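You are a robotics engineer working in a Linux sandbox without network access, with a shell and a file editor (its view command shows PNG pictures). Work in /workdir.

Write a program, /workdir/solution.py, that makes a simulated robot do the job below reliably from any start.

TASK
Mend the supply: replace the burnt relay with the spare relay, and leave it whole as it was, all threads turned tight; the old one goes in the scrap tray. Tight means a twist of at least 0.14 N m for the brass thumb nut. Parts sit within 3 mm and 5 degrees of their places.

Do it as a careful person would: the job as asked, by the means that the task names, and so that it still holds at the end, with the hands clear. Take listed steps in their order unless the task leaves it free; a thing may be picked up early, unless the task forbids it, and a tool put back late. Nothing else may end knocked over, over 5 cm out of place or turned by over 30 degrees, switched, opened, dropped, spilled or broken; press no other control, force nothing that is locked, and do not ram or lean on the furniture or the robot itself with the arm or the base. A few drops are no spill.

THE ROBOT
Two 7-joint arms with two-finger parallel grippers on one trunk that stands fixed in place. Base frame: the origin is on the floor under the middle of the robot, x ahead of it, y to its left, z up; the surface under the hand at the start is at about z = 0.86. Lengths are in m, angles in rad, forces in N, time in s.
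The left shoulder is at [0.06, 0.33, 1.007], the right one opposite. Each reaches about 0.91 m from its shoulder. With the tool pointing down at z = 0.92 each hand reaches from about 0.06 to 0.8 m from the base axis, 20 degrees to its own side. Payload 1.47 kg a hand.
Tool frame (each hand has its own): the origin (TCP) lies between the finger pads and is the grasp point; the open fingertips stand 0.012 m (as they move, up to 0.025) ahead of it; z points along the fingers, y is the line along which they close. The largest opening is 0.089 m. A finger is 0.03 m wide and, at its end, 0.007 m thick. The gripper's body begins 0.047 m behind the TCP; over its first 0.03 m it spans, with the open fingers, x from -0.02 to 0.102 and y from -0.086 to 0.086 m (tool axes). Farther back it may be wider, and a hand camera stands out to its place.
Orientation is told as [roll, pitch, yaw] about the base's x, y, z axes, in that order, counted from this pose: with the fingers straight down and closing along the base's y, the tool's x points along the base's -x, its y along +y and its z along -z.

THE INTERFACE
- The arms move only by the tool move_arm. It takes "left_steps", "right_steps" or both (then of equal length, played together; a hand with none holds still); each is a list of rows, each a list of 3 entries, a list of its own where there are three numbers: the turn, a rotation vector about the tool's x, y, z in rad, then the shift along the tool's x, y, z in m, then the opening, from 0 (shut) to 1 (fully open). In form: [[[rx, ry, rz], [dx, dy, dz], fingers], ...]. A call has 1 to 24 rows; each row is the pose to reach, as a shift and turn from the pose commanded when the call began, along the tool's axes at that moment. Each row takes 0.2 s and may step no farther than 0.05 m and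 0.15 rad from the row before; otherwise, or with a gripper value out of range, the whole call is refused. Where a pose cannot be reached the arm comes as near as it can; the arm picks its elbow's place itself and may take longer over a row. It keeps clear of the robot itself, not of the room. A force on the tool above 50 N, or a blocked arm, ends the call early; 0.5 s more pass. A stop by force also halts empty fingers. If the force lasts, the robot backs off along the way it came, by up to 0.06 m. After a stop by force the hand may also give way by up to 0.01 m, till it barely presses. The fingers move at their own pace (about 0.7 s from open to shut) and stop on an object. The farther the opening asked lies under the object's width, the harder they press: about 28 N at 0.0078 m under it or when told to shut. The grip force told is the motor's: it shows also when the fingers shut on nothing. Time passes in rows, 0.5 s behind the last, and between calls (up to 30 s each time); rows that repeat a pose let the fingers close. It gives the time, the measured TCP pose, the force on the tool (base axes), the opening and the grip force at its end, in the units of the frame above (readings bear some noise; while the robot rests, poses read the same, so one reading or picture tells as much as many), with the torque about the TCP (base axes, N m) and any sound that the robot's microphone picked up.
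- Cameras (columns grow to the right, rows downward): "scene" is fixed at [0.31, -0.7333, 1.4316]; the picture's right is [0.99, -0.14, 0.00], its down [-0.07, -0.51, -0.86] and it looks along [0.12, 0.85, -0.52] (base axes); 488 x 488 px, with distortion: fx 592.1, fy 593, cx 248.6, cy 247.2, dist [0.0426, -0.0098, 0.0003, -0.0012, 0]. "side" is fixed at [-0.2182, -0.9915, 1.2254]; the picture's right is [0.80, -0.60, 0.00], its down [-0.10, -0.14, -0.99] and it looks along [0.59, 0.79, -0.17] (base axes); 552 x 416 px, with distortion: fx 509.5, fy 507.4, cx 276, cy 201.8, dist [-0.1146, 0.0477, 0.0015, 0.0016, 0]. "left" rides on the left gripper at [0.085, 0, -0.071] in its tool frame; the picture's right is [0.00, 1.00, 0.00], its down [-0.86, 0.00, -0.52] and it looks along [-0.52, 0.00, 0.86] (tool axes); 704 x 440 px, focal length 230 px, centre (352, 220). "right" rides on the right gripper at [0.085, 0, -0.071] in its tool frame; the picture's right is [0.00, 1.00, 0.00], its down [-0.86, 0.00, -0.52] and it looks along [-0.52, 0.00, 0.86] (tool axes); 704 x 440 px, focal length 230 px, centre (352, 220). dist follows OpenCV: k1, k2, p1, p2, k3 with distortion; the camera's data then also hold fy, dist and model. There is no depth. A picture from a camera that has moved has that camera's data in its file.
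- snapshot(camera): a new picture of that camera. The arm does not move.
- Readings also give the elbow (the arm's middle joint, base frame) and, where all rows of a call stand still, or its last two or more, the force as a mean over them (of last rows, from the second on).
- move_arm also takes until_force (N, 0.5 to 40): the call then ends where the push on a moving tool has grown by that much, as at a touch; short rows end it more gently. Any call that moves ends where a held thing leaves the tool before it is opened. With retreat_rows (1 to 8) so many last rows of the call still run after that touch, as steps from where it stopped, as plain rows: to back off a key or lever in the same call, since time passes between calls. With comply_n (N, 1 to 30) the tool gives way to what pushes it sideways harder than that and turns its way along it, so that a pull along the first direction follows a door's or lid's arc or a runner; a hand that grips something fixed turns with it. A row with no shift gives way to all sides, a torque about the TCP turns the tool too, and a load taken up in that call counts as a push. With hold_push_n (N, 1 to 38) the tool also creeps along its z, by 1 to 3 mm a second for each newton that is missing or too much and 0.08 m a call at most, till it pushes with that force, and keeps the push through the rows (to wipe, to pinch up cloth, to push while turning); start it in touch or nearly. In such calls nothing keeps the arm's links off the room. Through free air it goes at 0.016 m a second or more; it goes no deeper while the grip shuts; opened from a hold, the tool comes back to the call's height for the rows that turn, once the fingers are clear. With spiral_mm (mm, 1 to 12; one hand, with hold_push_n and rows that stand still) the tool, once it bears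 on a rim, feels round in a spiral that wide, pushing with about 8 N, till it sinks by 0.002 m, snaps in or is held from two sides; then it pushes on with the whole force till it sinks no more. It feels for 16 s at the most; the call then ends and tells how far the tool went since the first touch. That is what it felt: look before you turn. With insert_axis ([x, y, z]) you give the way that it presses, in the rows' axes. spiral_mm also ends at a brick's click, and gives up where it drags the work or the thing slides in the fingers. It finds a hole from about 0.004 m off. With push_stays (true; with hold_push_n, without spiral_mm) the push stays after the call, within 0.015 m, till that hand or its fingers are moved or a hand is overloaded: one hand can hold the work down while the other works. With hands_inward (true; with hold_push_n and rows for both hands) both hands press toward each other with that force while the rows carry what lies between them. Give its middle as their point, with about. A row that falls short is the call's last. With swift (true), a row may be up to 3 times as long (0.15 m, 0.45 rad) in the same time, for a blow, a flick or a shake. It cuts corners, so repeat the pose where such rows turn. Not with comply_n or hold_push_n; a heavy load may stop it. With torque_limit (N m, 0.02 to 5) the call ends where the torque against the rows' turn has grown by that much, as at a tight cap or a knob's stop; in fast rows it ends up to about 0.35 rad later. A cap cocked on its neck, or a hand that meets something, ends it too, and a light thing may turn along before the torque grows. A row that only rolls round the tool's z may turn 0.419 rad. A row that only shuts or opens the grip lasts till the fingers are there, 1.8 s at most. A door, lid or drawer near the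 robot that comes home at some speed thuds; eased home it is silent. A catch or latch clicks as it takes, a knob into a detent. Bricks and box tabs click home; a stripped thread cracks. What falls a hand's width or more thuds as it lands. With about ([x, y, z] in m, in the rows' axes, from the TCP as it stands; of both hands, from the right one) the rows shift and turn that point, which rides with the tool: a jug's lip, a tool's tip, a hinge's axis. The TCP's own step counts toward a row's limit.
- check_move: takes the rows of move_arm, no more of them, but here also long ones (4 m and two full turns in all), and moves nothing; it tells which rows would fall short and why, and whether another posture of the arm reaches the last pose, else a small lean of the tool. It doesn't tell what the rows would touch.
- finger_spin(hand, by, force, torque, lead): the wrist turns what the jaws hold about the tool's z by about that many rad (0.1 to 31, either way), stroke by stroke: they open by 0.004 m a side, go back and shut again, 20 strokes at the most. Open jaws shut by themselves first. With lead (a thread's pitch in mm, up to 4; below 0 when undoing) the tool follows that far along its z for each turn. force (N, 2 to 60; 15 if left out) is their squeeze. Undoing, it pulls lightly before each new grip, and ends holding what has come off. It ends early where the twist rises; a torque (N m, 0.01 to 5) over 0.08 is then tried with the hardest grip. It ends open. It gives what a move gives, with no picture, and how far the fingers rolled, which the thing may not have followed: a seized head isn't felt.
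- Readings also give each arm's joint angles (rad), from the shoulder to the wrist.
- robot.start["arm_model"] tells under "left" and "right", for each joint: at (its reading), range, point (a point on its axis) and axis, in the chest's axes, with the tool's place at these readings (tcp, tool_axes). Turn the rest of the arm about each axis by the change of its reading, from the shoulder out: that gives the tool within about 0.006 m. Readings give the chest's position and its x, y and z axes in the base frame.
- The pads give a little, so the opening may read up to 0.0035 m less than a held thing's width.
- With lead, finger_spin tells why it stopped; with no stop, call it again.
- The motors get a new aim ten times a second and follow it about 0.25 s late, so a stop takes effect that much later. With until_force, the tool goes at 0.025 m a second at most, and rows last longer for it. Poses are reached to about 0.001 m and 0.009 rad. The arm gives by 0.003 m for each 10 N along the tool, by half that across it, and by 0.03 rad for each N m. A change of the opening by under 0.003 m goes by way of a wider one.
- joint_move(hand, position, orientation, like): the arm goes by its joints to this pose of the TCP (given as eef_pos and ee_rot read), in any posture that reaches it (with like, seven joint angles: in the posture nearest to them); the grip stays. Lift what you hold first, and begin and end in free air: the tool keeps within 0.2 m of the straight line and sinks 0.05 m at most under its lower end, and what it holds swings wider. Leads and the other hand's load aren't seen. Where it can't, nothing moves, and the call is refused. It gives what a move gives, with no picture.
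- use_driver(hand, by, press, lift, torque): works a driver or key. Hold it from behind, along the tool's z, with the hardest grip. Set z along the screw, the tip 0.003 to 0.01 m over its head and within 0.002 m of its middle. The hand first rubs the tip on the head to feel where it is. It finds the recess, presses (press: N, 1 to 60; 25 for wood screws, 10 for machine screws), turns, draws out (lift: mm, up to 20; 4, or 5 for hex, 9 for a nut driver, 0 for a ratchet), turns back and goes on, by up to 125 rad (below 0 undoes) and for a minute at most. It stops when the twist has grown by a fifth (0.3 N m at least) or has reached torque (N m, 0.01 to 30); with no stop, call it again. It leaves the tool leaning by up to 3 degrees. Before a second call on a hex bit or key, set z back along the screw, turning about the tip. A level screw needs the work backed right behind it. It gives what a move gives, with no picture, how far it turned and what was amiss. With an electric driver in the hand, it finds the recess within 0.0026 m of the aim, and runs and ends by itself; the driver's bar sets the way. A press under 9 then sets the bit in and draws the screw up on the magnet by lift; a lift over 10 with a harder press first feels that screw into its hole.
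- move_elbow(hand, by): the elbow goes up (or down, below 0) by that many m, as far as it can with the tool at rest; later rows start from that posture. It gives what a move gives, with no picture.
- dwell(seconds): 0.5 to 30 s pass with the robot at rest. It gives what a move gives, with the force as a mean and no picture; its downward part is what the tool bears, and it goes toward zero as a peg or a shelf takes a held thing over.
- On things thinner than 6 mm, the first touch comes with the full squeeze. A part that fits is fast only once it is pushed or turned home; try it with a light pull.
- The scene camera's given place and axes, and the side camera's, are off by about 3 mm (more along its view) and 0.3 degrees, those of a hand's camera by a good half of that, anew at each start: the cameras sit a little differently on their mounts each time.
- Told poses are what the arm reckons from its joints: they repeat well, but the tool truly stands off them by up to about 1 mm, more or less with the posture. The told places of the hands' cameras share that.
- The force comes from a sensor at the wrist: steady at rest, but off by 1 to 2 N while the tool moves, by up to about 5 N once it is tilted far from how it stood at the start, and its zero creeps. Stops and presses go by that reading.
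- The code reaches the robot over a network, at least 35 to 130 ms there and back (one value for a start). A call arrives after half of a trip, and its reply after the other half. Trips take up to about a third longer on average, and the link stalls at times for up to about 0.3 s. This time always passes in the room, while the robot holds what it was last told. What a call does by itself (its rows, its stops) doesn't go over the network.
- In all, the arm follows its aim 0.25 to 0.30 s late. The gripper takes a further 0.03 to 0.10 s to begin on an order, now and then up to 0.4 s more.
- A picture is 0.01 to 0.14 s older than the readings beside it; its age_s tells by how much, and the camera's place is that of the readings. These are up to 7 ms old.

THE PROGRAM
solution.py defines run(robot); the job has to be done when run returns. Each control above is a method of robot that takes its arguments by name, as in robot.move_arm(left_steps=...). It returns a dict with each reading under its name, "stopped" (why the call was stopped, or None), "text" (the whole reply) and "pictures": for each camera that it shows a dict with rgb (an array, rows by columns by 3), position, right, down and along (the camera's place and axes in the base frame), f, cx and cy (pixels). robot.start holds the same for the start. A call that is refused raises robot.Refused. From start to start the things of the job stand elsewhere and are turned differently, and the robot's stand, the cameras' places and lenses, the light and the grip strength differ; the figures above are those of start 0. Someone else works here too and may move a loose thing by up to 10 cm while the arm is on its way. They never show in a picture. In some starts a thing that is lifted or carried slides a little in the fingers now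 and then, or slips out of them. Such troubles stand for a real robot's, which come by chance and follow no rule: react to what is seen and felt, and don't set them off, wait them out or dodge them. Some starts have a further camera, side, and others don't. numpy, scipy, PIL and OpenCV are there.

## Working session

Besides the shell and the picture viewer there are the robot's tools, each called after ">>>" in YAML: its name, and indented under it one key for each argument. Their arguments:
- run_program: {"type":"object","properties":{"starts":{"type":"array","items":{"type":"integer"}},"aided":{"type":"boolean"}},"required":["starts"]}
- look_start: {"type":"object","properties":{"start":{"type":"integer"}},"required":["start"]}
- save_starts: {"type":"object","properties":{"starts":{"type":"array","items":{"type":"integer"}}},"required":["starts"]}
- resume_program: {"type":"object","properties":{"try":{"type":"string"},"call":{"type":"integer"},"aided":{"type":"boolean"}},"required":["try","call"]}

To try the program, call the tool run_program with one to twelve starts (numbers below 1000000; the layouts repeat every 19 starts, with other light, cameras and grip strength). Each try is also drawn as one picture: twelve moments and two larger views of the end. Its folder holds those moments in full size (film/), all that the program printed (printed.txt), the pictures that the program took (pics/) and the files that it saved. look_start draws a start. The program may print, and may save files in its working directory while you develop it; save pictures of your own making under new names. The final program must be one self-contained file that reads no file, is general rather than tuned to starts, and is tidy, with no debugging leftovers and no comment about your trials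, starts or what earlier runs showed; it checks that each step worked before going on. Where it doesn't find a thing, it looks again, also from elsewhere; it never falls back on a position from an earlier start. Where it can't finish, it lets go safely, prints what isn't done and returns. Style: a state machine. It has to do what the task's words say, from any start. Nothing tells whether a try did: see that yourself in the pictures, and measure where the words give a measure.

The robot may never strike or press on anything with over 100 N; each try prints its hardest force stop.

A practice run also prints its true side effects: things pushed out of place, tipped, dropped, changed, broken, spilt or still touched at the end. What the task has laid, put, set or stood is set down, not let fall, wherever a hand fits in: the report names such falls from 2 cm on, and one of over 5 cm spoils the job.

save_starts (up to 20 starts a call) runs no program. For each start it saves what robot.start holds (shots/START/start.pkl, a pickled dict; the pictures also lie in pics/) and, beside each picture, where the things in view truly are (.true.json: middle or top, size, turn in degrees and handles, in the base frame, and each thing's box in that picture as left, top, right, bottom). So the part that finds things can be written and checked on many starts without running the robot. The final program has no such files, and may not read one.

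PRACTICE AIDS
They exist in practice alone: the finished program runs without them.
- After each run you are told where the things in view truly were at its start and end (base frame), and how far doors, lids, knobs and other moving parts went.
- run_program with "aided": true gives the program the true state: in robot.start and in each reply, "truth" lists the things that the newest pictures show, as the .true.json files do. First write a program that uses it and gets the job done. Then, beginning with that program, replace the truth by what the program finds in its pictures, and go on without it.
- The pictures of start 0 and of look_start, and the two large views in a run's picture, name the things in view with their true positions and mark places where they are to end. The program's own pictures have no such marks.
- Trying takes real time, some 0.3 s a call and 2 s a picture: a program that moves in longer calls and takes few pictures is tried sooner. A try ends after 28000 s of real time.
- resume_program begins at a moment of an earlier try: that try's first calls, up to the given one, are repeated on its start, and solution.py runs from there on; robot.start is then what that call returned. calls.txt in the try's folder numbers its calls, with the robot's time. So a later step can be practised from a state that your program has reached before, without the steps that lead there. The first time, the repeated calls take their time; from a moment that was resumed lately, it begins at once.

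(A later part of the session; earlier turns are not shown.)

```bash
cd /workdir && cat src/e_arm.py src/f_parts.py
```

```text
# ----------------------------------------------------------------------- arms

HOVER = 0.985           # the height of the TCP at which an empty hand clears all on the bench
HEADROOM = 0.953        # and the height at which what it carries does
FULL_STRETCH = 0.643    # from shoulder to wrist
EASY_STRETCH = 0.630
LEAST_STRETCH = 0.215
FULL_TWIST = 2.9        # of the wrist, counted from where the camera is on the far side
UPPER_ARM, FOREARM, WRIST_DROP, WRIST_OFFSET = 0.2977, 0.3512, 0.247, 0.076


def drawn_up(tool, height):
    """The tool's pose so much higher, on a way that runs edgeways with its pads."""
    way = UP - tool[2, 1] * tool[:3, 1]
    return shifted(tool, *way * height / way[2])


class Setback(Exception):
    """A step did not work out."""


class Refusal(Setback):
    """The robot would not carry out an order."""


class Arm:
    """One arm with its gripper and its camera."""

    def __init__(self, robot, name, readings):
        self.robot, self.name, self.readings = robot, name, readings
        self.shoulder = SHOULDER[name]
        self.opening = FULL_OPENING     # as ordered
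        self.mount = None               # the camera's true place against its told one
        self.load = None                # the part in the fingers
        self.grasp = None               # the tool's pose in that part's frame
        self.source = None              # the tool's pose where it took that part
        self.parked = False

    @property
    def tool(self):
        turn = Rotation.from_euler("xyz", self.readings[f"{self.name}_ee_rot"]).as_rotvec()
        return pose(self.readings[f"{self.name}_eef_pos"], turn) @ DOWN

    @property
    def width(self):
        return self.readings[f"{self.name}_gripper_width"]

    @property
    def twisting(self):
        """The twist on the tool, counter-clockwise as seen from above."""
        return self.readings[f"{self.name}_moment"][2]

    @property
    def held(self):
        """The pose of the part in the fingers."""
        return self.tool @ inverse(self.grasp)

    @property
    def cruise(self):
        """The height at which the hand clears all on the bench with what it holds."""
        hanging = self.tool[2, 3] - self.load.kind.shape.bottom(self.held) if self.load else 0.0
        return max(HOVER, HEADROOM + hanging)

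    def call(self, control, **arguments):
        try:
            reply = getattr(self.robot, control)(**arguments)
        except self.robot.Refused as refusal:
            raise Refusal(f"{control} was refused: {refusal}") from refusal
        self.readings.update(reply)
        if self.load and self.width < self.load.width(self.grasp) - 0.005:
            part = self.unload(Status.LOST)
            self.rest()
            self.set_fingers(0.035)
            raise Setback(f"the {part.name} slipped out of the fingers")
        return reply

    def take(self, part, where):
        """Note that a part at this pose is in the hand, where the pads have centred it."""
        held = inverse(self.tool) @ where
        self.grasp = inverse(shifted(held, y=-carry(held, part.kind.shape.centre)[1]))
        self.load, self.source, part.status = part, self.tool, Status.HELD

    def unload(self, status):
        """Note that the held part leaves the hand where it is now, and return it."""
        part = self.load
        part.pose, part.status = self.held, status
        self.load = self.grasp = None
        return part

    # What the arm can reach.

    def azimuth(self, tool):
        return math.atan2(tool[1, 3] - self.shoulder[1], tool[0, 3] - self.shoulder[0])

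    def twist(self, tool):
        return wrap(yaw_of(tool) - self.azimuth(tool) - math.pi)

    def with_twist(self, position, twist):
        """The pose of the tool that points down at this place, with the wrist so turned."""
        return level(*position, twist + self.azimuth(pose(position)) + math.pi) @ DOWN

    def wrist(self, tool):
        along = tool[:3, 2]
        flange = tool[:3, 3] - WRIST_DROP * along - self.shoulder
        outward = flange - (flange @ along) * along
        return flange - WRIST_OFFSET * outward / np.linalg.norm(outward)

    def stretch(self, tool):
        return float(np.linalg.norm(self.wrist(tool)))

    def strain(self, tool):
        """How unwelcome it is to work at this pose; infinite where it cannot be done."""
        stretch = max(self.stretch(tool), self.stretch(at_height(tool, HOVER)))
        crowding = tool[1, 3] * -np.sign(self.shoulder[1])      # on the other arm's side
        if (not LEAST_STRETCH < stretch < FULL_STRETCH or abs(self.twist(tool)) > FULL_TWIST
                or crowding > 0.21 or tool[2, 2] > 0):
            return math.inf
        return max(0.0, stretch - EASY_STRETCH) * 200

    def within_reach(self, tool):
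        """The pose, drawn in toward the shoulder as far as it has to be."""
        while self.stretch(tool) > FULL_STRETCH:
            tool = shifted(tool, *-0.002 * heading(self.azimuth(tool)))
        return tool

    def posture(self, tool):
        """Joint angles with the elbow upright, which keeps it off the wall and the other arm."""
        wrist = self.wrist(tool)
        span = min(np.linalg.norm(wrist), 0.648)
        bend = math.acos((UPPER_ARM ** 2 + FOREARM ** 2 - span ** 2) / (2 * UPPER_ARM * FOREARM))
        lift = math.acos((UPPER_ARM ** 2 + span ** 2 - FOREARM ** 2) / (2 * UPPER_ARM * span))
        second = math.atan2(math.hypot(*wrist[:2]), wrist[2]) - lift - 0.177
        fourth = math.pi + 0.4 - bend
        azimuth = self.azimuth(tool)
        sixth = math.pi - second - fourth + math.asin(tool[:2, 2] @ heading(azimuth))
        last = self.twist(tool) * (1 if self.name == "left" else -1)
        return [-azimuth, second, 0.0, fourth, 0.0, sixth, last]

    # Moving.

    def play(self, steps, **options):
        """Run poses, each told in the frame of the tool as it stands."""
        rows = [[turn_of(step).tolist(), step[:3, 3].tolist(), self.opening / FULL_OPENING]
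                for step in steps]
        self.parked = False
        return self.call("move_arm", **{f"{self.name}_steps": rows}, **options)

    def move(self, target, step=0.03, **options):
        """Go straight to a nearby pose."""
        change = inverse(self.tool) @ target
        shift, turn = change[:3, 3], turn_of(change)
        needed = max(np.linalg.norm(shift) / step, np.linalg.norm(turn) / 0.12)
        count = min(max(1, math.ceil(needed)), 24)
        return self.play([pose(shift * k / count, turn * k / count)
                          for k in range(1, count + 1)], **options)

    def rise(self, height, step=0.03, **options):
        """Go up or down by so much, and leave the aim otherwise as it is."""
        return self.move(shifted(self.tool, z=height), step, **options)

    def feel_down(self, depth, force=3.0):
        """Sink gently by this depth at the most; true if something was touched."""
        return self.rise(-depth, 0.0015, until_force=force)["stopped"] is not None

    def draw_out(self, height, force):
        """Rise gently by this height; if something holds back with this force, sink again."""
        start = self.tool
        free = self.rise(height, 0.002, until_force=force)["stopped"] is None
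        if not free:
            self.move(start)
        return free

    def snap_in(self, force):
        """Press straight down with this force; true if something was heard to snap home."""
        return "snap" in self.rise(-0.03, 0.002, until_force=force)["text"]

    def feel_round(self, force, millimetres):
        """Feel for a hole in a spiral and press home with this force; true if one was found."""
        reply = self.play([np.eye(4)] * 2, hold_push_n=force, spiral_mm=millimetres)
        return "it sank" in reply["text"]

    def is_caught(self, way):
        """Whether the held part is stopped on both sides when it is moved a little along a way."""
        middle = self.tool
        stops = [self.move(shifted(middle, *side * way), 0.0006, until_force=3.0)["stopped"]
                 for side in (0.0045, -0.0045)]
        self.move(middle)
        return all(stops)

    def ease_to(self, target, tolerance=0.0004):
        """Come down onto a pose in short steps, each of which mends what is left of the error."""
        for height in (0.004, 0.002, 0.0, 0.0, 0.0):
            self.move(drawn_up(target, height), 0.015)
            turned = abs(wrap(yaw_of(self.tool) - yaw_of(target)))
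            if height == 0 and apart(self.tool, target) < tolerance and turned < 10 * tolerance:
                break

    def withdraw(self):
        height = self.cruise - self.tool[2, 3]
        if height > 0.004:
            above = shifted(self.tool, z=height) if self.load else drawn_up(self.tool, height)
            self.move(self.within_reach(above))

    def hover(self, target):
        """Go to the place over a pose, or as near to it as the arm reaches."""
        self.travel(self.within_reach(at_height(target, self.cruise)))

    def travel(self, target):
        """Go to a pose at or above the cruising height, by legs short enough to be straight.

        A load is carried slowly, so that it is not thrown far if it slips.
        """
        self.withdraw()
        start, step = self.tool, 0.012 if self.load else 0.03
        first, last = (np.clip(self.twist(tool), -3.0, 3.0) for tool in (start, target))
        distance = np.linalg.norm(target[:3, 3] - start[:3, 3])
        if distance < 0.04 and abs(last - first) < 0.3:
            self.move(target, step)
        else:
            legs = math.ceil(max(distance / 0.15, abs(last - first) / 2 if self.load else 1))
            for share in np.arange(1, legs + 1) / legs:
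                position = start[:3, 3] + share * (target[:3, 3] - start[:3, 3])
                via = self.within_reach(self.with_twist(position, first + share * (last - first)))
                via = target if share == 1 else via
                if self.load or not self.swing(via):
                    self.move(via, step)
                    self.swing(via)
        if np.linalg.norm(self.tool[:3, 3] - target[:3, 3]) > 0.01:
            raise Setback(f"the {self.name} hand did not get where it was sent")

    def swing(self, target):
        """Go to a pose by the joints, into the upright posture; false if that is refused."""
        self.parked = False
        angles = Rotation.from_matrix((target @ DOWN)[:3, :3]).as_euler("xyz")
        with suppress(Refusal):
            self.call("joint_move", hand=self.name, position=target[:3, 3].tolist(),
                      orientation=angles.tolist(), like=self.posture(target))
            return True
        return False

    def park(self):
        """Hold the hand high on its own side, looking at the bench."""
        if not self.parked:
            side = np.sign(self.shoulder[1])
            self.travel(self.with_twist((0.40, 0.34 * side, 1.27), 2.4 * side))
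            self.parked = True

    def roll(self, angle, lead=0.0, **options):
        """Turn about the tool's axis, clockwise as seen from above, and advance along it."""
        count = max(1, math.ceil(abs(angle) / 0.41))
        return self.play([pose((0, 0, lead * k / count), (0, 0, angle * k / count))
                          for k in range(1, count + 1)], **options)

    def set_fingers(self, opening):
        self.opening = min(opening, FULL_OPENING)
        self.play([np.eye(4)])

    def rest(self):
        self.call("dwell", seconds=0.5)

    # Looking.

    def view(self, picture):
        return View(picture, self.mount, self.width, self.tool)

    def look(self):
        if not self.parked:
            self.rest()
        return self.view(self.call("snapshot", camera=self.name)["pictures"][self.name])


# ---------------------------------------------------------------------- parts

class Status(Enum):
    FITTED = auto()     # at its place in the supply
    HELD = auto()
    LOOSE = auto()      # lying at a known place
    LOST = auto()       # fallen or moved, and not yet found again
    SCRAPPED = auto()


def open_box(size, wall, floor):
    length, width, height = size
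    return ([block((length, width, floor))]
            + [block((wall, width, height), x=side * (length - wall) / 2) for side in (-1, 1)]
            + [block((length, wall, height), y=side * (width - wall) / 2) for side in (-1, 1)])


# What the hand has to keep clear of in and on the case.
CASE_BLOCKS = (
    open_box(CASE, WALL, 0.007)
    + [block((0.020, 0.018, CASE[2]), side * 0.089) for side in (-1, 1)]            # lugs
    + [block((0.005, 0.005, STUD_TOP), side * STUD_X) for side in (-1, 1)]
    + [block((0.04, 0.014, 0.04), side * 0.05, -side * 0.067) for side in (-1, 1)]  # terminals
    + [block((0.048, 0.061, 0.050), -0.048, 0.0185),                                # transformer
       block((0.061, 0.036, 0.039), -0.048, 0.0185),                                # its coil
       block((0.042, 0.018, 0.036), -0.048, -0.0355),                               # capacitors
       block((0.025, 0.032, SOCKET[2] + PINS), SOCKET[0])])

PAD_WIDTH = 0.030
FINGER_ROOM = 0.014     # how much wider than a part the fingers open
LEAST_ROOM = 0.006      # and how much in a tight spot
TIPPING_LEAN = 1.1      # of the hand that takes a part in order to turn it up


def hand_points(opening):
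    """Points all over the low parts of the gripper and its camera, in the tool's frame."""
    tip = fingertip_lead(opening)
    finger = [(x, opening / 2 + share * (0.007 + max(0.0, 0.25 * back - 0.002)), tip - back)
              for x in np.linspace(-0.5, 0.5, 5) * PAD_WIDTH for share in (0, 1)
              for back in np.arange(0, 0.07, 0.006)]
    body = [(x, y, -0.047) for x in (-0.02, 0.0, 0.02) for y in np.arange(0, 0.076, 0.0125)]
    body += [(x, y, -0.047) for x in np.arange(0.042, 0.103, 0.015) for y in (0.0, 0.015, 0.03)]
    wrist = [(0.045 * x, 0.045 * abs(y), z) for x, y in circle(1, 8) for z in (-0.1, -0.15, -0.2)]
    half = np.array(finger + body + wrist)
    return np.vstack([half, half * (1, -1, 1)])


# How the hand may stand to a part: its lean, and its shift across the pads.
LEANS = [(lean, 0.0) for lean in (0.0, -0.2, 0.2, -0.35, 0.35, -0.5, 0.5)]
STANCES = LEANS + [(0.0, -0.009), (0.0, 0.009)]
# Changes to a grasp that get the fingers into tight spots: aside, less deep, and aslant.
VARIANTS = [pose((shift, 0, 0.015 - back), (slant, 0, 0)) @ pose((0, 0, -0.015))
            for shift in (0, -0.009, 0.009, -0.018, 0.018)
            for back in (0, 0.008, 0.014) for slant in (0, -0.2, 0.2)]


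class Part:
    """A thing to be handled.  seat is its place in the supply's frame, where it has one."""

    SIDES = 4           # from which it can be gripped
    GRIP = 0.0          # the height of the TCP in the part's frame when it is held squarely
    SEAT_PLAY = 0.002   # how high over its seat it may be, and still count as being there

    def __init__(self, name, kind, blocks, status, seat=None):
        self.name, self.kind, self.blocks, self.status, self.seat = name, kind, blocks, status, seat
        self.finder = kind      # for when it may lie any way up
        self.size = np.ptp(np.vstack(blocks), axis=0)
        cells = Grid(-self.size[:2] / 2, self.size[:2] / 2 + 1e-6, self.size[0] / 10).points
        self.footprint = raised(cells.reshape(-1, 2), 0.0)
        self.pose = None
        self.just_found = False
        self.blocked = []       # the tool's poses where it was stopped on the way to it

    @property
    def centre(self):
        return carry(self.pose, self.kind.shape.centre)

    @property
    def quarters(self):
        """By how many quarter turns it is tipped over."""
        return round(2 * math.acos(np.clip(self.pose[2, 2], -1, 1)) / math.pi)

    @property
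    def bottom(self):
        return self.kind.shape.bottom(self.pose)

    def lying(self, where):
        """A copy at another pose, to plan with."""
        part = copy.copy(self)
        part.pose = where
        return part

    def width(self, grasp):
        """Between the pads; the last block is the one that is gripped."""
        return np.ptp(self.blocks[-1], axis=0)[np.argmax(np.abs(grasp[:3, 1]))]

    def span(self, grasp):
        """The opening with which the pads would just graze it on their way down."""
        return self.width(grasp)

    def is_square(self, grasp):
        """Whether a grasp is good enough to fit the part with."""
        return grasp[2, 2] < -0.995 and math.dist(grasp[:3, 3], (0, 0, self.GRIP)) < 0.005

    def from_above(self, stances):
        """Grasps all round the part's top, which lean about the middle of the pads."""
        pads = pose((0, 0, 0.012))
        return [level(0, 0, self.GRIP, 2 * math.pi * k / self.SIDES) @ DOWN
                @ pads @ pose((shift, 0, 0), (0, lean, 0)) @ inverse(pads)
                for lean, shift in stances for k in range(self.SIDES)]

    def pinch(self, closing, lean, shift=0.0):
        """A grasp on the part as it lies, with the lower corner of the pads just off the ground."""
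        along = closing * closing[2] - UP
        along /= np.linalg.norm(along)
        tool = np.eye(4)
        tool[:3, :3] = np.column_stack([np.cross(closing, along), closing, along])
        tool = tool @ pose(turn=(0, lean, 0))
        across = tool[:3, 0] * (1 if tool[2, 0] >= 0 else -1)
        corner = self.centre - across * PAD_WIDTH * max(0.0, 0.5 - abs(lean) / 1.6)
        corner[2] = max(self.centre[2] - 0.012, self.bottom + 0.002 + 0.02 * abs(closing[2]))
        tool[:3, 3] = corner + across * PAD_WIDTH / 2 - tool[:3, 2] * fingertip_lead(0.022)
        return inverse(self.pose) @ tool @ pose((shift, 0, 0))

    def pinches(self, stances):
        closings = [self.pose[:3, :2] @ way for way in circle(1, self.SIDES)]
        closings += [self.pose[:3, 2], -self.pose[:3, 2]]
        return [self.pinch(closing, *stance)
                for closing in closings if abs(closing[2]) < 0.6 for stance in stances]

    def tipping(self, azimuth):
        """The grasp for a quarter turn away from an arm at this azimuth, and the pose after it."""
        rightward = np.append(heading(azimuth - math.pi / 2), 0.0)
        closing = max((self.pose[:3, :2] @ way for way in circle(1, self.SIDES)), key=rightward.dot)
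        turned = pose(self.centre, -closing * math.pi / 2) @ shifted(self.pose, *-self.centre)
        turned = shifted(turned, z=BENCH - self.lying(turned).bottom)
        return self.pinch(closing, TIPPING_LEAN), turned


class Cover(Part):
    SIDES, GRIP = 2, 0.030

    def __init__(self):
        super().__init__("cover", THE_COVER, [block(COVER), block(HANDLE, z=COVER[2])],
                         Status.FITTED, level(0, 0, CASE[2]))
        self.finder = THE_HANDLE

    @property
    def quarters(self):
        """None to speak of: however it leans, the hand that has its handle rights it."""
        return 0

    def grasps(self):
        return self.from_above(LEANS[:5])


class Relay(Part):
    GRIP, SEAT_PLAY = 0.047, 0.0035
    BODY = np.array(list(product(*np.linspace(*RELAY_BODY, 8).T)))

    def __init__(self, name, kind, status):
        super().__init__(name, kind, [block(RELAY)], status, level(*SOCKET))

    def bite(self, grasp):
        """For each point of its body that comes between the pads, how far off their middle."""
        x, y, z = carry(inverse(grasp), self.BODY).T
        return np.abs(y[(np.abs(x) < PAD_WIDTH / 2) & (z < fingertip_lead(self.width(grasp)))])

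    def span(self, grasp):
        return max(self.width(grasp), 2 * self.bite(grasp).max(initial=0.0))

    def grasps(self):
        standing = self.from_above(STANCES) if self.quarters == 0 else []
        if self.pose[2, 2] > 0.98 and not self.just_found:
            return standing
        pinches = [pinch @ variant for pinch in self.pinches(LEANS) for variant in VARIANTS]
        return standing + [pinch for pinch in pinches if len(self.bite(pinch)) > len(self.BODY) / 6]


class Nut(Part):
    SIDES, GRIP, SEAT_PLAY = 16, 0.0275, 0.008

    def __init__(self, side):
        super().__init__("nut", A_NUT, [block((2 * NUT_RADIUS, 2 * NUT_RADIUS, NUT_HEIGHT))],
                         Status.FITTED, level(side * STUD_X, 0, CASE[2] + COVER[2]))
        self.rise = 0.0         # how far up its stud it is
        self.tight = True

    def grasps(self):
        standing = self.from_above(STANCES[:1] + STANCES[-2:]) if self.pose[2, 2] > 0.98 else []
        return standing + self.pinches(STANCES)
```

```bash
cd /workdir && cat src/g_bench.py
```

```text
# -------------------------------------------------------------- the workbench

ALL_ROUND = (-2.3, -0.8, 0.8, 2.3)      # the wrist's twists for looking from all sides


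class Workbench:
    """What is where, and the looking and handling that all steps of the job share."""

    def __init__(self, robot):
        readings = dict(robot.start)
        self.arms = [Arm(robot, name, readings) for name in HANDS]
        self.active = self.arms[0]
        self.map = BenchMap()
        self.supply = None
        self.cover = Cover()
        self.nuts = [Nut(1), Nut(-1)]
        self.burnt = Relay("burnt relay", THE_BURNT, Status.FITTED)
        self.spare = Relay("spare relay", THE_SPARE, Status.LOOSE)
        self.tray = Part("scrap tray", THE_TRAY, open_box(TRAY, 0.005, TRAY_FLOOR), Status.LOOSE)
        self.parts = [self.cover, *self.nuts, self.burnt, self.spare, self.tray]
        self.cover_place = None         # kept free for the cover

    @property
    def closed(self):
        return self.cover.status is Status.FITTED

    def place_supply(self, where):
        """Note where the supply stands, and with it all that is fitted to it."""
        if self.supply is not None and abs(wrap(yaw_of(where) - yaw_of(self.supply))) > math.pi / 2:
            where = where @ HALF_TURN
        self.supply = where
        for part in self.parts:
            if part.status is Status.FITTED:
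                part.pose = self.seat_of(part)

    def seat_of(self, part):
        return levelled(self.supply @ part.seat, BENCH + part.seat[2, 3])

    def holder(self, part):
        return next((arm for arm in self.arms if arm.load is part), None)

    def others(self, part):
        """The other parts that lie about."""
        return [other for other in self.parts if other is not part
                and other.pose is not None and other.status not in (Status.HELD, Status.LOST)]

    def obstacles(self, part):
        """All else that stands about, each as a pose and its blocks."""
        things = [(other.pose, other.blocks) for other in self.others(part)]
        return things + [(levelled(self.supply, BENCH), CASE_BLOCKS)]

    # Choosing a hand.

    def engage(self, arm):
        """Give the room over the bench to this arm, and make sure of its camera."""
        self.clear_for(arm)
        if arm.mount is None and self.supply is not None:
            self.calibrate(arm)
        return arm

    def clear_for(self, arm):
        for other in self.arms:
            if other is not arm:
                other.park()
        self.active = arm

    def nearest_arm(self, place):
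        """The arm that best holds its hand over a point."""
        def shortfall(arm):
            tool = arm.with_twist((*place[:2], HOVER), 0.0)
            return min(arm.strain(tool), 50 + 100 * arm.stretch(tool)) + self.arms.index(arm)
        return min(self.arms, key=shortfall)

    def looking_arm(self, place):
        """The arm at work if it is laden or gets over a point, and else the one that does."""
        arm = self.active
        if arm.load or arm.strain(arm.with_twist((*place[:2], HOVER), 0.0)) < math.inf:
            return arm
        return self.nearest_arm(place)

    def calibrate(self, arm):
        shape, base = (COVER_SHAPE, self.cover.seat) if self.closed else (CASE_SHAPE, np.eye(4))
        views = self.looks_round(arm, self.supply[:2, 3], (1.05, 1.01) * 2)
        for view in views:
            self.add_to_map(view)
        loose = [(part.pose, part.blocks) for part in self.others(None)
                 if part.status is Status.LOOSE]
        arm.mount = calibrate(shape, [view.among(loose) for view in views], self.supply @ base)
        if arm.mount is None:
            self.find_supply(views)
            raise Setback(f"the supply was not where the {arm.name} camera looked for it")

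    # Looking.

    def scene(self):
        return View(self.arms[0].call("snapshot", camera="scene")["pictures"]["scene"])

    def looks_round(self, arm, place, heights, distance=0.0):
        """Pictures of a place from all sides, with the hand drawn back by a distance."""
        arm.set_fingers(0.035)
        views = []
        for twist, height in zip(sorted(ALL_ROUND, reverse=bool(arm.twist(arm.tool) > 0)), heights):
            post = arm.with_twist((*place[:2], height), twist) @ pose((distance, 0, 0))
            arm.travel(arm.within_reach(post))
            views.append(arm.look())
        return views

    def add_to_map(self, view):
        tray = self.tray.pose[1, 3] if self.tray.pose is not None else -1.0
        self.map.add(view, self.supply, max(tray + 0.06, self.supply[1, 3] + 0.14))

    def lookouts(self, last):
        """Pictures from one place after another, beginning over the last known one."""
        posts = [(last[:2, 3], twist) for twist in (2.6, 1.3, 0, -1.3, -2.6) if last is not None]
        posts += [((0.50, y), twist) for y in (-0.3, -0.05, 0.2) for twist in (2.6, 0.5, -1.6)]
        for (x, y), twist in posts:
            place = (np.clip(x, 0.35, 0.66), np.clip(y, -0.5, 0.3))
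            arm = self.looking_arm(place)
            self.clear_for(arm)
            arm.travel(arm.within_reach(arm.with_twist((*place, 1.1), twist)))
            yield arm.look()

    def search(self, name, kind, z, last, views):
        """Find a thing that stands upright in these pictures, or else in new ones."""
        views, more = list(views), self.lookouts(last)
        while True:
            places = kind.agreed(views[-5:], z)
            if places:
                return places[0] if last is None else min(places, key=lambda p: apart(p, last))
            views.append(next(more, None))
            if views[-1] is None:
                raise Setback(f"the {name} is nowhere to be seen")

    def find_supply(self, views):
        kind, z = (THE_COVER, BENCH + CASE[2]) if self.closed else (THE_CASE, BENCH)
        self.place_supply(levelled(self.search("supply", kind, z, self.supply, views), BENCH))

    def find_standing(self, part, views):
        part.pose = self.search(part.name, part.kind, BENCH, part.pose, views)

    def locate(self, part):
        """Find a part wherever it has come to lie, in ever wider circles."""
        taken = [other.centre for other in self.others(part)
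                 if other not in (self.tray, self.cover)]
        tried, views = list(taken), [self.scene()]
        for view in self.lookouts(part.pose):
            views.append(view)
            spots = part.finder.spots(views[-6:])
            for spot in sorted(spots, key=lambda point: math.dist(point, part.centre))[:3]:
                near = math.dist(spot[:2], part.centre[:2]) < 0.02 + 0.05 * len(views)
                borne = spot[2] < BENCH + 0.045 or gap_to(self.supply, CASE, spot) < part.size[0]
                if near and borne and all(math.dist(spot, other) > 0.015 for other in tried):
                    tried.append(spot)
                    where = self.examine(part, spot)
                    if where is not None and all(
                            math.dist(part.lying(where).centre, other) > 0.01 for other in taken):
                        return where
        raise Setback(f"the {part.name} is nowhere to be seen")

    def examine(self, part, spot):
        """The pose of a part that lies about this point, any way up; None if it is not there."""
        arm = self.looking_arm(spot)
        with suppress(Setback):     # the part may hide what the camera is checked against
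            self.engage(arm)
        views = [view.among(self.obstacles(part))
                 for view in self.looks_round(arm, spot, [HOVER + 0.02] * 4, 0.02)]
        fit = part.finder.lying_at(views, spot)
        if fit and part is self.cover:
            fit = by_slots(views, fit.pose)
        if fit is None:
            return None
        where = pins_down(views, fit.pose) if isinstance(part, Relay) else fit.pose
        return part.kind.shape.settled(where)

    def past_load(self, arm, view):
        """The picture without what the held part hides."""
        if not arm.load:
            return view
        low, high = block(arm.load.size + 0.004, z=-0.002)
        return view.without(carry(arm.held, corners(low, high)))

    def look_at_supply(self, arm):
        """Measure the supply's place from where the hand is, and return the picture."""
        view = arm.look()
        kind, base = (THE_COVER, self.cover.seat) if self.closed else (THE_CASE, np.eye(4))
        fit = kind.near(self.past_load(arm, view), self.supply @ base, 0.014, 0.08, NEARLY_LEVEL)
        if not fit or fit.doubt > 0.0006:
            self.find_supply([self.scene(), view])
            raise Setback("the supply has moved")
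        self.place_supply(fit.pose @ inverse(base))
        return view

    def look_at(self, part, arm):
        """Measure a part's place from where the hand is.  It is lost if it is not there."""
        if part.status is Status.FITTED:
            self.look_at_supply(arm)
            return
        view = self.past_load(arm, arm.look())
        fit = part.kind.near(view.among(self.obstacles(part)), part.pose, 0.015, 0.3)
        if fit:
            part.pose = fit.pose
        elif part is self.tray:
            self.find_standing(part, [self.scene(), view])
            raise Setback("the tray has moved")
        elif not part.just_found:
            part.status = Status.LOST
            raise Setback(f"the {part.name} is not where it was")

    def look_at_load(self, arm):
        """Measure how the held part sits in the fingers."""
        fit = arm.load.kind.near(arm.look(), arm.held, 0.004, 0.0, ANY_WAY)
        if fit:
            arm.grasp = inverse(fit.pose) @ arm.tool

    # Planning.

    def clearance(self, part, tool, grasp):
        """How near the barely open hand comes to anything else; a gap under it counts sixfold."""
        points = carry(tool, hand_points(part.span(grasp) + LEAST_ROOM))
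        least = 6 * (points[:, 2].min() - BENCH)
        for where, blocks in self.obstacles(part):
            local = carry(inverse(where), points)[:, None]
            low, high = np.moveaxis(np.array(blocks), 1, 0)
            outside = np.maximum(low - local, local - high) * (1, 1, 6)
            gaps = np.linalg.norm(np.maximum(outside, 0), axis=2) + np.minimum(outside.max(2), 0)
            least = min(least, gaps.min())
        return least

    def opening_for(self, part, grasp):
        """An opening that shares out the play between the two sides of each finger."""
        gap = self.clearance(part, part.pose @ grasp, grasp)
        return part.span(grasp) + np.clip(gap + LEAST_ROOM / 2, LEAST_ROOM, FINGER_ROOM)

    def awkwardness(self, part, arm, tool, grasp):
        """The cost of having the hand at this pose.  The camera is best on the robot's side."""
        cost = arm.strain(tool) + 0.3 * tool[0, 0] + 5 * tilt_of(tool)
        if cost < math.inf:
            gap = self.clearance(part, tool, grasp)
            cost += 400 * max(0.0, 0.012 - gap) + 5000 * max(0.0, 0.002 - gap)
        return cost

    def onward(self, part, arm, grasp, goals):
        """The best of the goals for a part that is held so, and the cost of going there."""
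        here = arm.twist(part.pose @ grasp if arm.load is not part else arm.tool)

        def cost(goal):
            tool = goal @ grasp
            if not (tilt_of(tool) < 0.6 if part is self.burnt else part.is_square(grasp)):
                return math.inf
            return arm.strain(tool) + 0.3 * tool[0, 0] + 0.15 * abs(arm.twist(tool) - here)
        best = min(goals, key=cost)
        return best, cost(best)

    def choose_grasp(self, part, goals):
        def cost(choice):
            arm, grasp = choice
            tool = part.pose @ grasp
            total = self.awkwardness(part, arm, tool, grasp)
            total += min(self.onward(part, arm, grasp, goals)[1], 5.0)
            total += 0.5 * (part.width(grasp) != part.width(DOWN)) + abs(grasp[2, 1])
            total += 3 * (part.quarters == 1 and grasp[2, 0] > 0.5)     # bad for turning it up
            aside, _, ahead = carry(inverse(tool), part.centre)
            total += 100 * abs(aside) + 30 * max(0.0, ahead - 0.022)
            total += 20 * sum(np.allclose(tool, stop, atol=0.1) and tool[2, 3] < stop[2, 3] + 0.002
                              for stop in part.blocked)
            total += 2 * (arm is not self.active) if part.just_found else self.arms.index(arm)
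            return total
        best = min(((arm, grasp) for grasp in part.grasps() for arm in self.arms), key=cost)
        if cost(best) == math.inf:
            raise Setback(f"the {part.name} is out of reach")
        return best

    def can_turn(self, part, arm, where, margin=0.0):
        """Whether an arm can give a part that lies so a quarter turn toward upright."""
        trial = part.lying(where)
        grasp, turned = trial.tipping(arm.azimuth(pose(trial.centre)))
        start, end = where @ grasp, shifted(turned @ grasp, z=0.012)
        return (trial.bottom < BENCH + 0.002 and turned[2, 2] - where[2, 2] > 0.9
                and abs(arm.twist(start)) < 0.35 and arm.strain(start) < math.inf
                and arm.stretch(start) > LEAST_STRETCH + margin
                and arm.stretch(shifted(end, z=0.02)) < FULL_STRETCH - margin
                and all(self.clearance(part, tool, grasp) > 0.006 + margin / 2
                        for tool in (start, end)))

    def leeway(self, part, place, room):
        """By how much a place is farther from all else than it should be."""
        big = part is self.cover
        keep_off = [(other.pose, other.size, 0.045) for other in self.others(part)
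                    if other.status is Status.LOOSE]
        keep_off.append((self.supply, (CASE[0], CASE[1] + 0.03), 0.02 if big else 0.045))
        if not big and self.closed and self.spare.status is not Status.FITTED:
            keep_off.append((self.cover_place, COVER, 0.05))
        points = carry(place, part.footprint)
        return min([self.map.grid.read(room, points).min() - (0.012 if big else 0.025)]
                   + [gap_to(where, size, points).min() - gap for where, size, gap in keep_off])

    def free_place(self, part, arm, grasp, next_arm):
        """The handiest bare place for a part that one arm holds so and that the next will take.

        A part that is tipped over is laid with its top toward an arm that can turn it up.
        """
        def remoteness(cell):
            return 4 * math.dist(cell, part.centre[:2]) + 20 * max(0.0, cell[0] - self.supply[0, 3])

        room, cells = self.map.room(), self.map.grid.points[::4, ::4].reshape(-1, 2)
        to_turn = part.quarters > 0 and part is not self.burnt
        spins = part.SIDES if part.quarters else 8
        lies = [part.kind.shape.lie(part.quarters, 2 * math.pi * k / spins) for k in range(spins)]
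        twist = arm.twist(part.pose @ grasp)
        best = (math.inf, None)
        for cell in sorted(cells[self.map.grid.read(room, cells) > 0.012], key=remoteness):
            if remoteness(cell) - 0.3 > best[0]:
                break
            for taker, lie in product(self.arms if to_turn else [next_arm], lies):
                place = level(*cell, BENCH, taker.azimuth(level(*cell, 0))) @ lie
                tool, leeway = place @ grasp, self.leeway(part, place, room)
                cost = (remoteness(cell) + 30 * max(0.0, 0.025 - leeway) + 1000 * max(0.0, -leeway)
                        + 0.15 * abs(arm.twist(tool) - twist) + (taker is not next_arm)
                        + taker.strain(taker.with_twist(tool[:3, 3], 0.0)))
                if leeway < -0.01 or cost - 0.3 > best[0]:
                    continue
                if to_turn and not self.can_turn(part, taker, place, 0.008):
                    cost += 100
                if cost - 0.3 < best[0]:
                    cost += self.awkwardness(part, arm, tool, grasp)
                    best = min(best, (cost, place), key=lambda entry: entry[0])
        if best[1] is None:
            raise Setback(f"there is no free place for the {part.name}")
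        return best[1]

    # Taking and putting.

    def descend(self, arm, target):
        """Come down onto a pose from above; false if something is in the way."""
        above = drawn_up(target, arm.tool[2, 3] - target[2, 3])
        if apart(arm.tool, above) > 0.004:
            arm.move(above)
        return arm.move(target, 0.005, until_force=6.0)["stopped"] is None

    def over_case(self, arm, tool):
        """Hover with the hand turned as it is at this pose, where the camera sees all the case."""
        post = arm.within_reach(level(*self.supply[:2, 3], HOVER + 0.025, yaw_of(tool)) @ DOWN)
        self.skirt_case(arm, post)
        arm.travel(post)

    def skirt_case(self, arm, target):
        """Carry a relay round the crowded half of the open case, if that lies on its way."""
        if isinstance(arm.load, Relay) and not self.closed:
            start, end = carry(inverse(self.supply), [arm.tool[:3, 3], target[:3, 3]])
            crowded = level(-0.065, 0, 0), (0.09, CASE[1] + 0.02)
            if gap_to(*crowded, np.linspace(start, end)).min() == 0:
                side = math.copysign(0.10, start[1] + end[1] - 0.03)
                for x in np.clip((start[0], end[0]), -0.13, SOCKET[0]):
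                    arm.hover(arm.with_twist(carry(self.supply, (x, side, 0)), arm.twist(arm.tool)))

    def grip(self, part, goals):
        """Take up a part with the hand that is best for going on to one of the goals."""
        arm, grasp = self.choose_grasp(part, goals)
        self.engage(arm).set_fingers(self.opening_for(part, grasp))
        if part is self.burnt and part.status is Status.FITTED:
            self.over_case(arm, part.pose @ grasp)
        else:
            arm.hover(part.pose @ grasp)
        self.look_at(part, arm)
        if part.status is Status.LOOSE and (part.pose @ grasp)[2, 3] < HOVER - 0.07:
            self.approach(arm, part, grasp, 0.05)
            self.look_at(part, arm)
        if arm.strain(part.pose @ grasp) == math.inf:
            raise Setback(f"the {part.name} has moved out of this hand's reach")
        self.pick_up(arm, part, grasp)
        return arm

    def approach(self, arm, part, grasp, height):
        """Come down to this height over a grasp."""
        if not self.descend(arm, drawn_up(part.pose @ grasp, height)):
            part.blocked += either_way(arm.tool)
            self.give_up_grasp(arm, part)
            raise Setback(f"something bars the way to the {part.name}")

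    def pick_up(self, arm, part, grasp):
        self.approach(arm, part, grasp, 0.005)
        arm.ease_to(part.pose @ grasp, 0.0007)
        arm.set_fingers(0.0)
        if not part.width(grasp) - 0.004 < arm.width < part.span(grasp) + 0.002:
            arm.set_fingers(max(arm.width + LEAST_ROOM, self.opening_for(part, grasp)))
            self.give_up_grasp(arm, part)
            raise Setback(f"the fingers did not close on the {part.name}")
        pull = 20.0 if part is self.burnt and part.status is Status.FITTED else 9.0
        part.just_found, part.blocked = False, []
        arm.take(part, part.pose)
        if not arm.draw_out(0.018, pull):
            self.let_go(arm, Status.LOST)
            raise Setback(f"the {part.name} holds fast")

    def give_up_grasp(self, arm, part):
        if part.status is Status.LOOSE:
            part.status = Status.LOST
        arm.withdraw()

    def fetch(self, part, goals):
        """Get a part into a hand, and return that with a goal that it reaches.

        If it reaches none, the part is put aside to be taken anew, and there is no hand.
        """
        arm = self.holder(part) or self.grip(part, goals)
        goal, cost = self.onward(part, arm, arm.grasp, goals)
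        if cost < math.inf:
            return arm, goal
        self.put_aside(arm, self.nearest_arm(goals[0][:2, 3]))
        return None, None

    def put_aside(self, arm, next_arm):
        part = arm.load
        part.pose = arm.held
        self.set_down(arm, self.free_place(part, arm, arm.grasp, next_arm))
        if part.quarters:
            part.status = Status.LOST       # it may roll or topple
        else:
            self.look_at(part, arm)

    def offer(self, arm, seated):
        """Line up the held part just over its seat, and lower it until it touches."""
        if not self.descend(arm, shifted(seated, z=0.021)):
            self.start_afresh(arm, f"the {arm.load.name} met something on its way down")
        arm.ease_to(shifted(seated, z=0.016))
        arm.feel_down(0.02)

    def start_afresh(self, arm, reason):
        """After a fit that failed, put the part aside to be examined and gripped anew."""
        part = arm.load
        self.put_aside(arm, arm)
        part.status = Status.LOST
        raise Setback(reason)

    def set_down(self, arm, place):
        """Lower the held part until it stands on something, and only then let go."""
        part = arm.load
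        self.skirt_case(arm, place)
        arm.hover(place @ arm.grasp)
        if part is self.cover:
            self.look_at_load(arm)
        self.land(arm, place)

    def land(self, arm, place):
        part, tool = arm.load, place @ arm.grasp
        ground = part.kind.shape.bottom(place)
        fingers = carry(tool, hand_points(arm.width))[:, 2].min()
        tool = shifted(tool, z=max(0.0, ground - fingers))
        if apart(arm.tool, tool) > 0.004:
            arm.move(at_height(tool, arm.tool[2, 3]))
        touched = arm.move(shifted(tool, z=0.008), 0.005, until_force=5.0)["stopped"]
        if not (touched or arm.feel_down(0.02)) or arm.tool[2, 3] - tool[2, 3] > 0.015:
            self.map.strike(place)
            raise Setback(f"the {part.name} found no footing")
        self.let_go(arm, Status.LOOSE)
        part.pose = shifted(place, *(part.pose - place)[:2, 3])

    def let_go(self, arm, status):
        opening = arm.width + FINGER_ROOM
        arm.unload(status)
        arm.set_fingers(opening)
        arm.withdraw()
```

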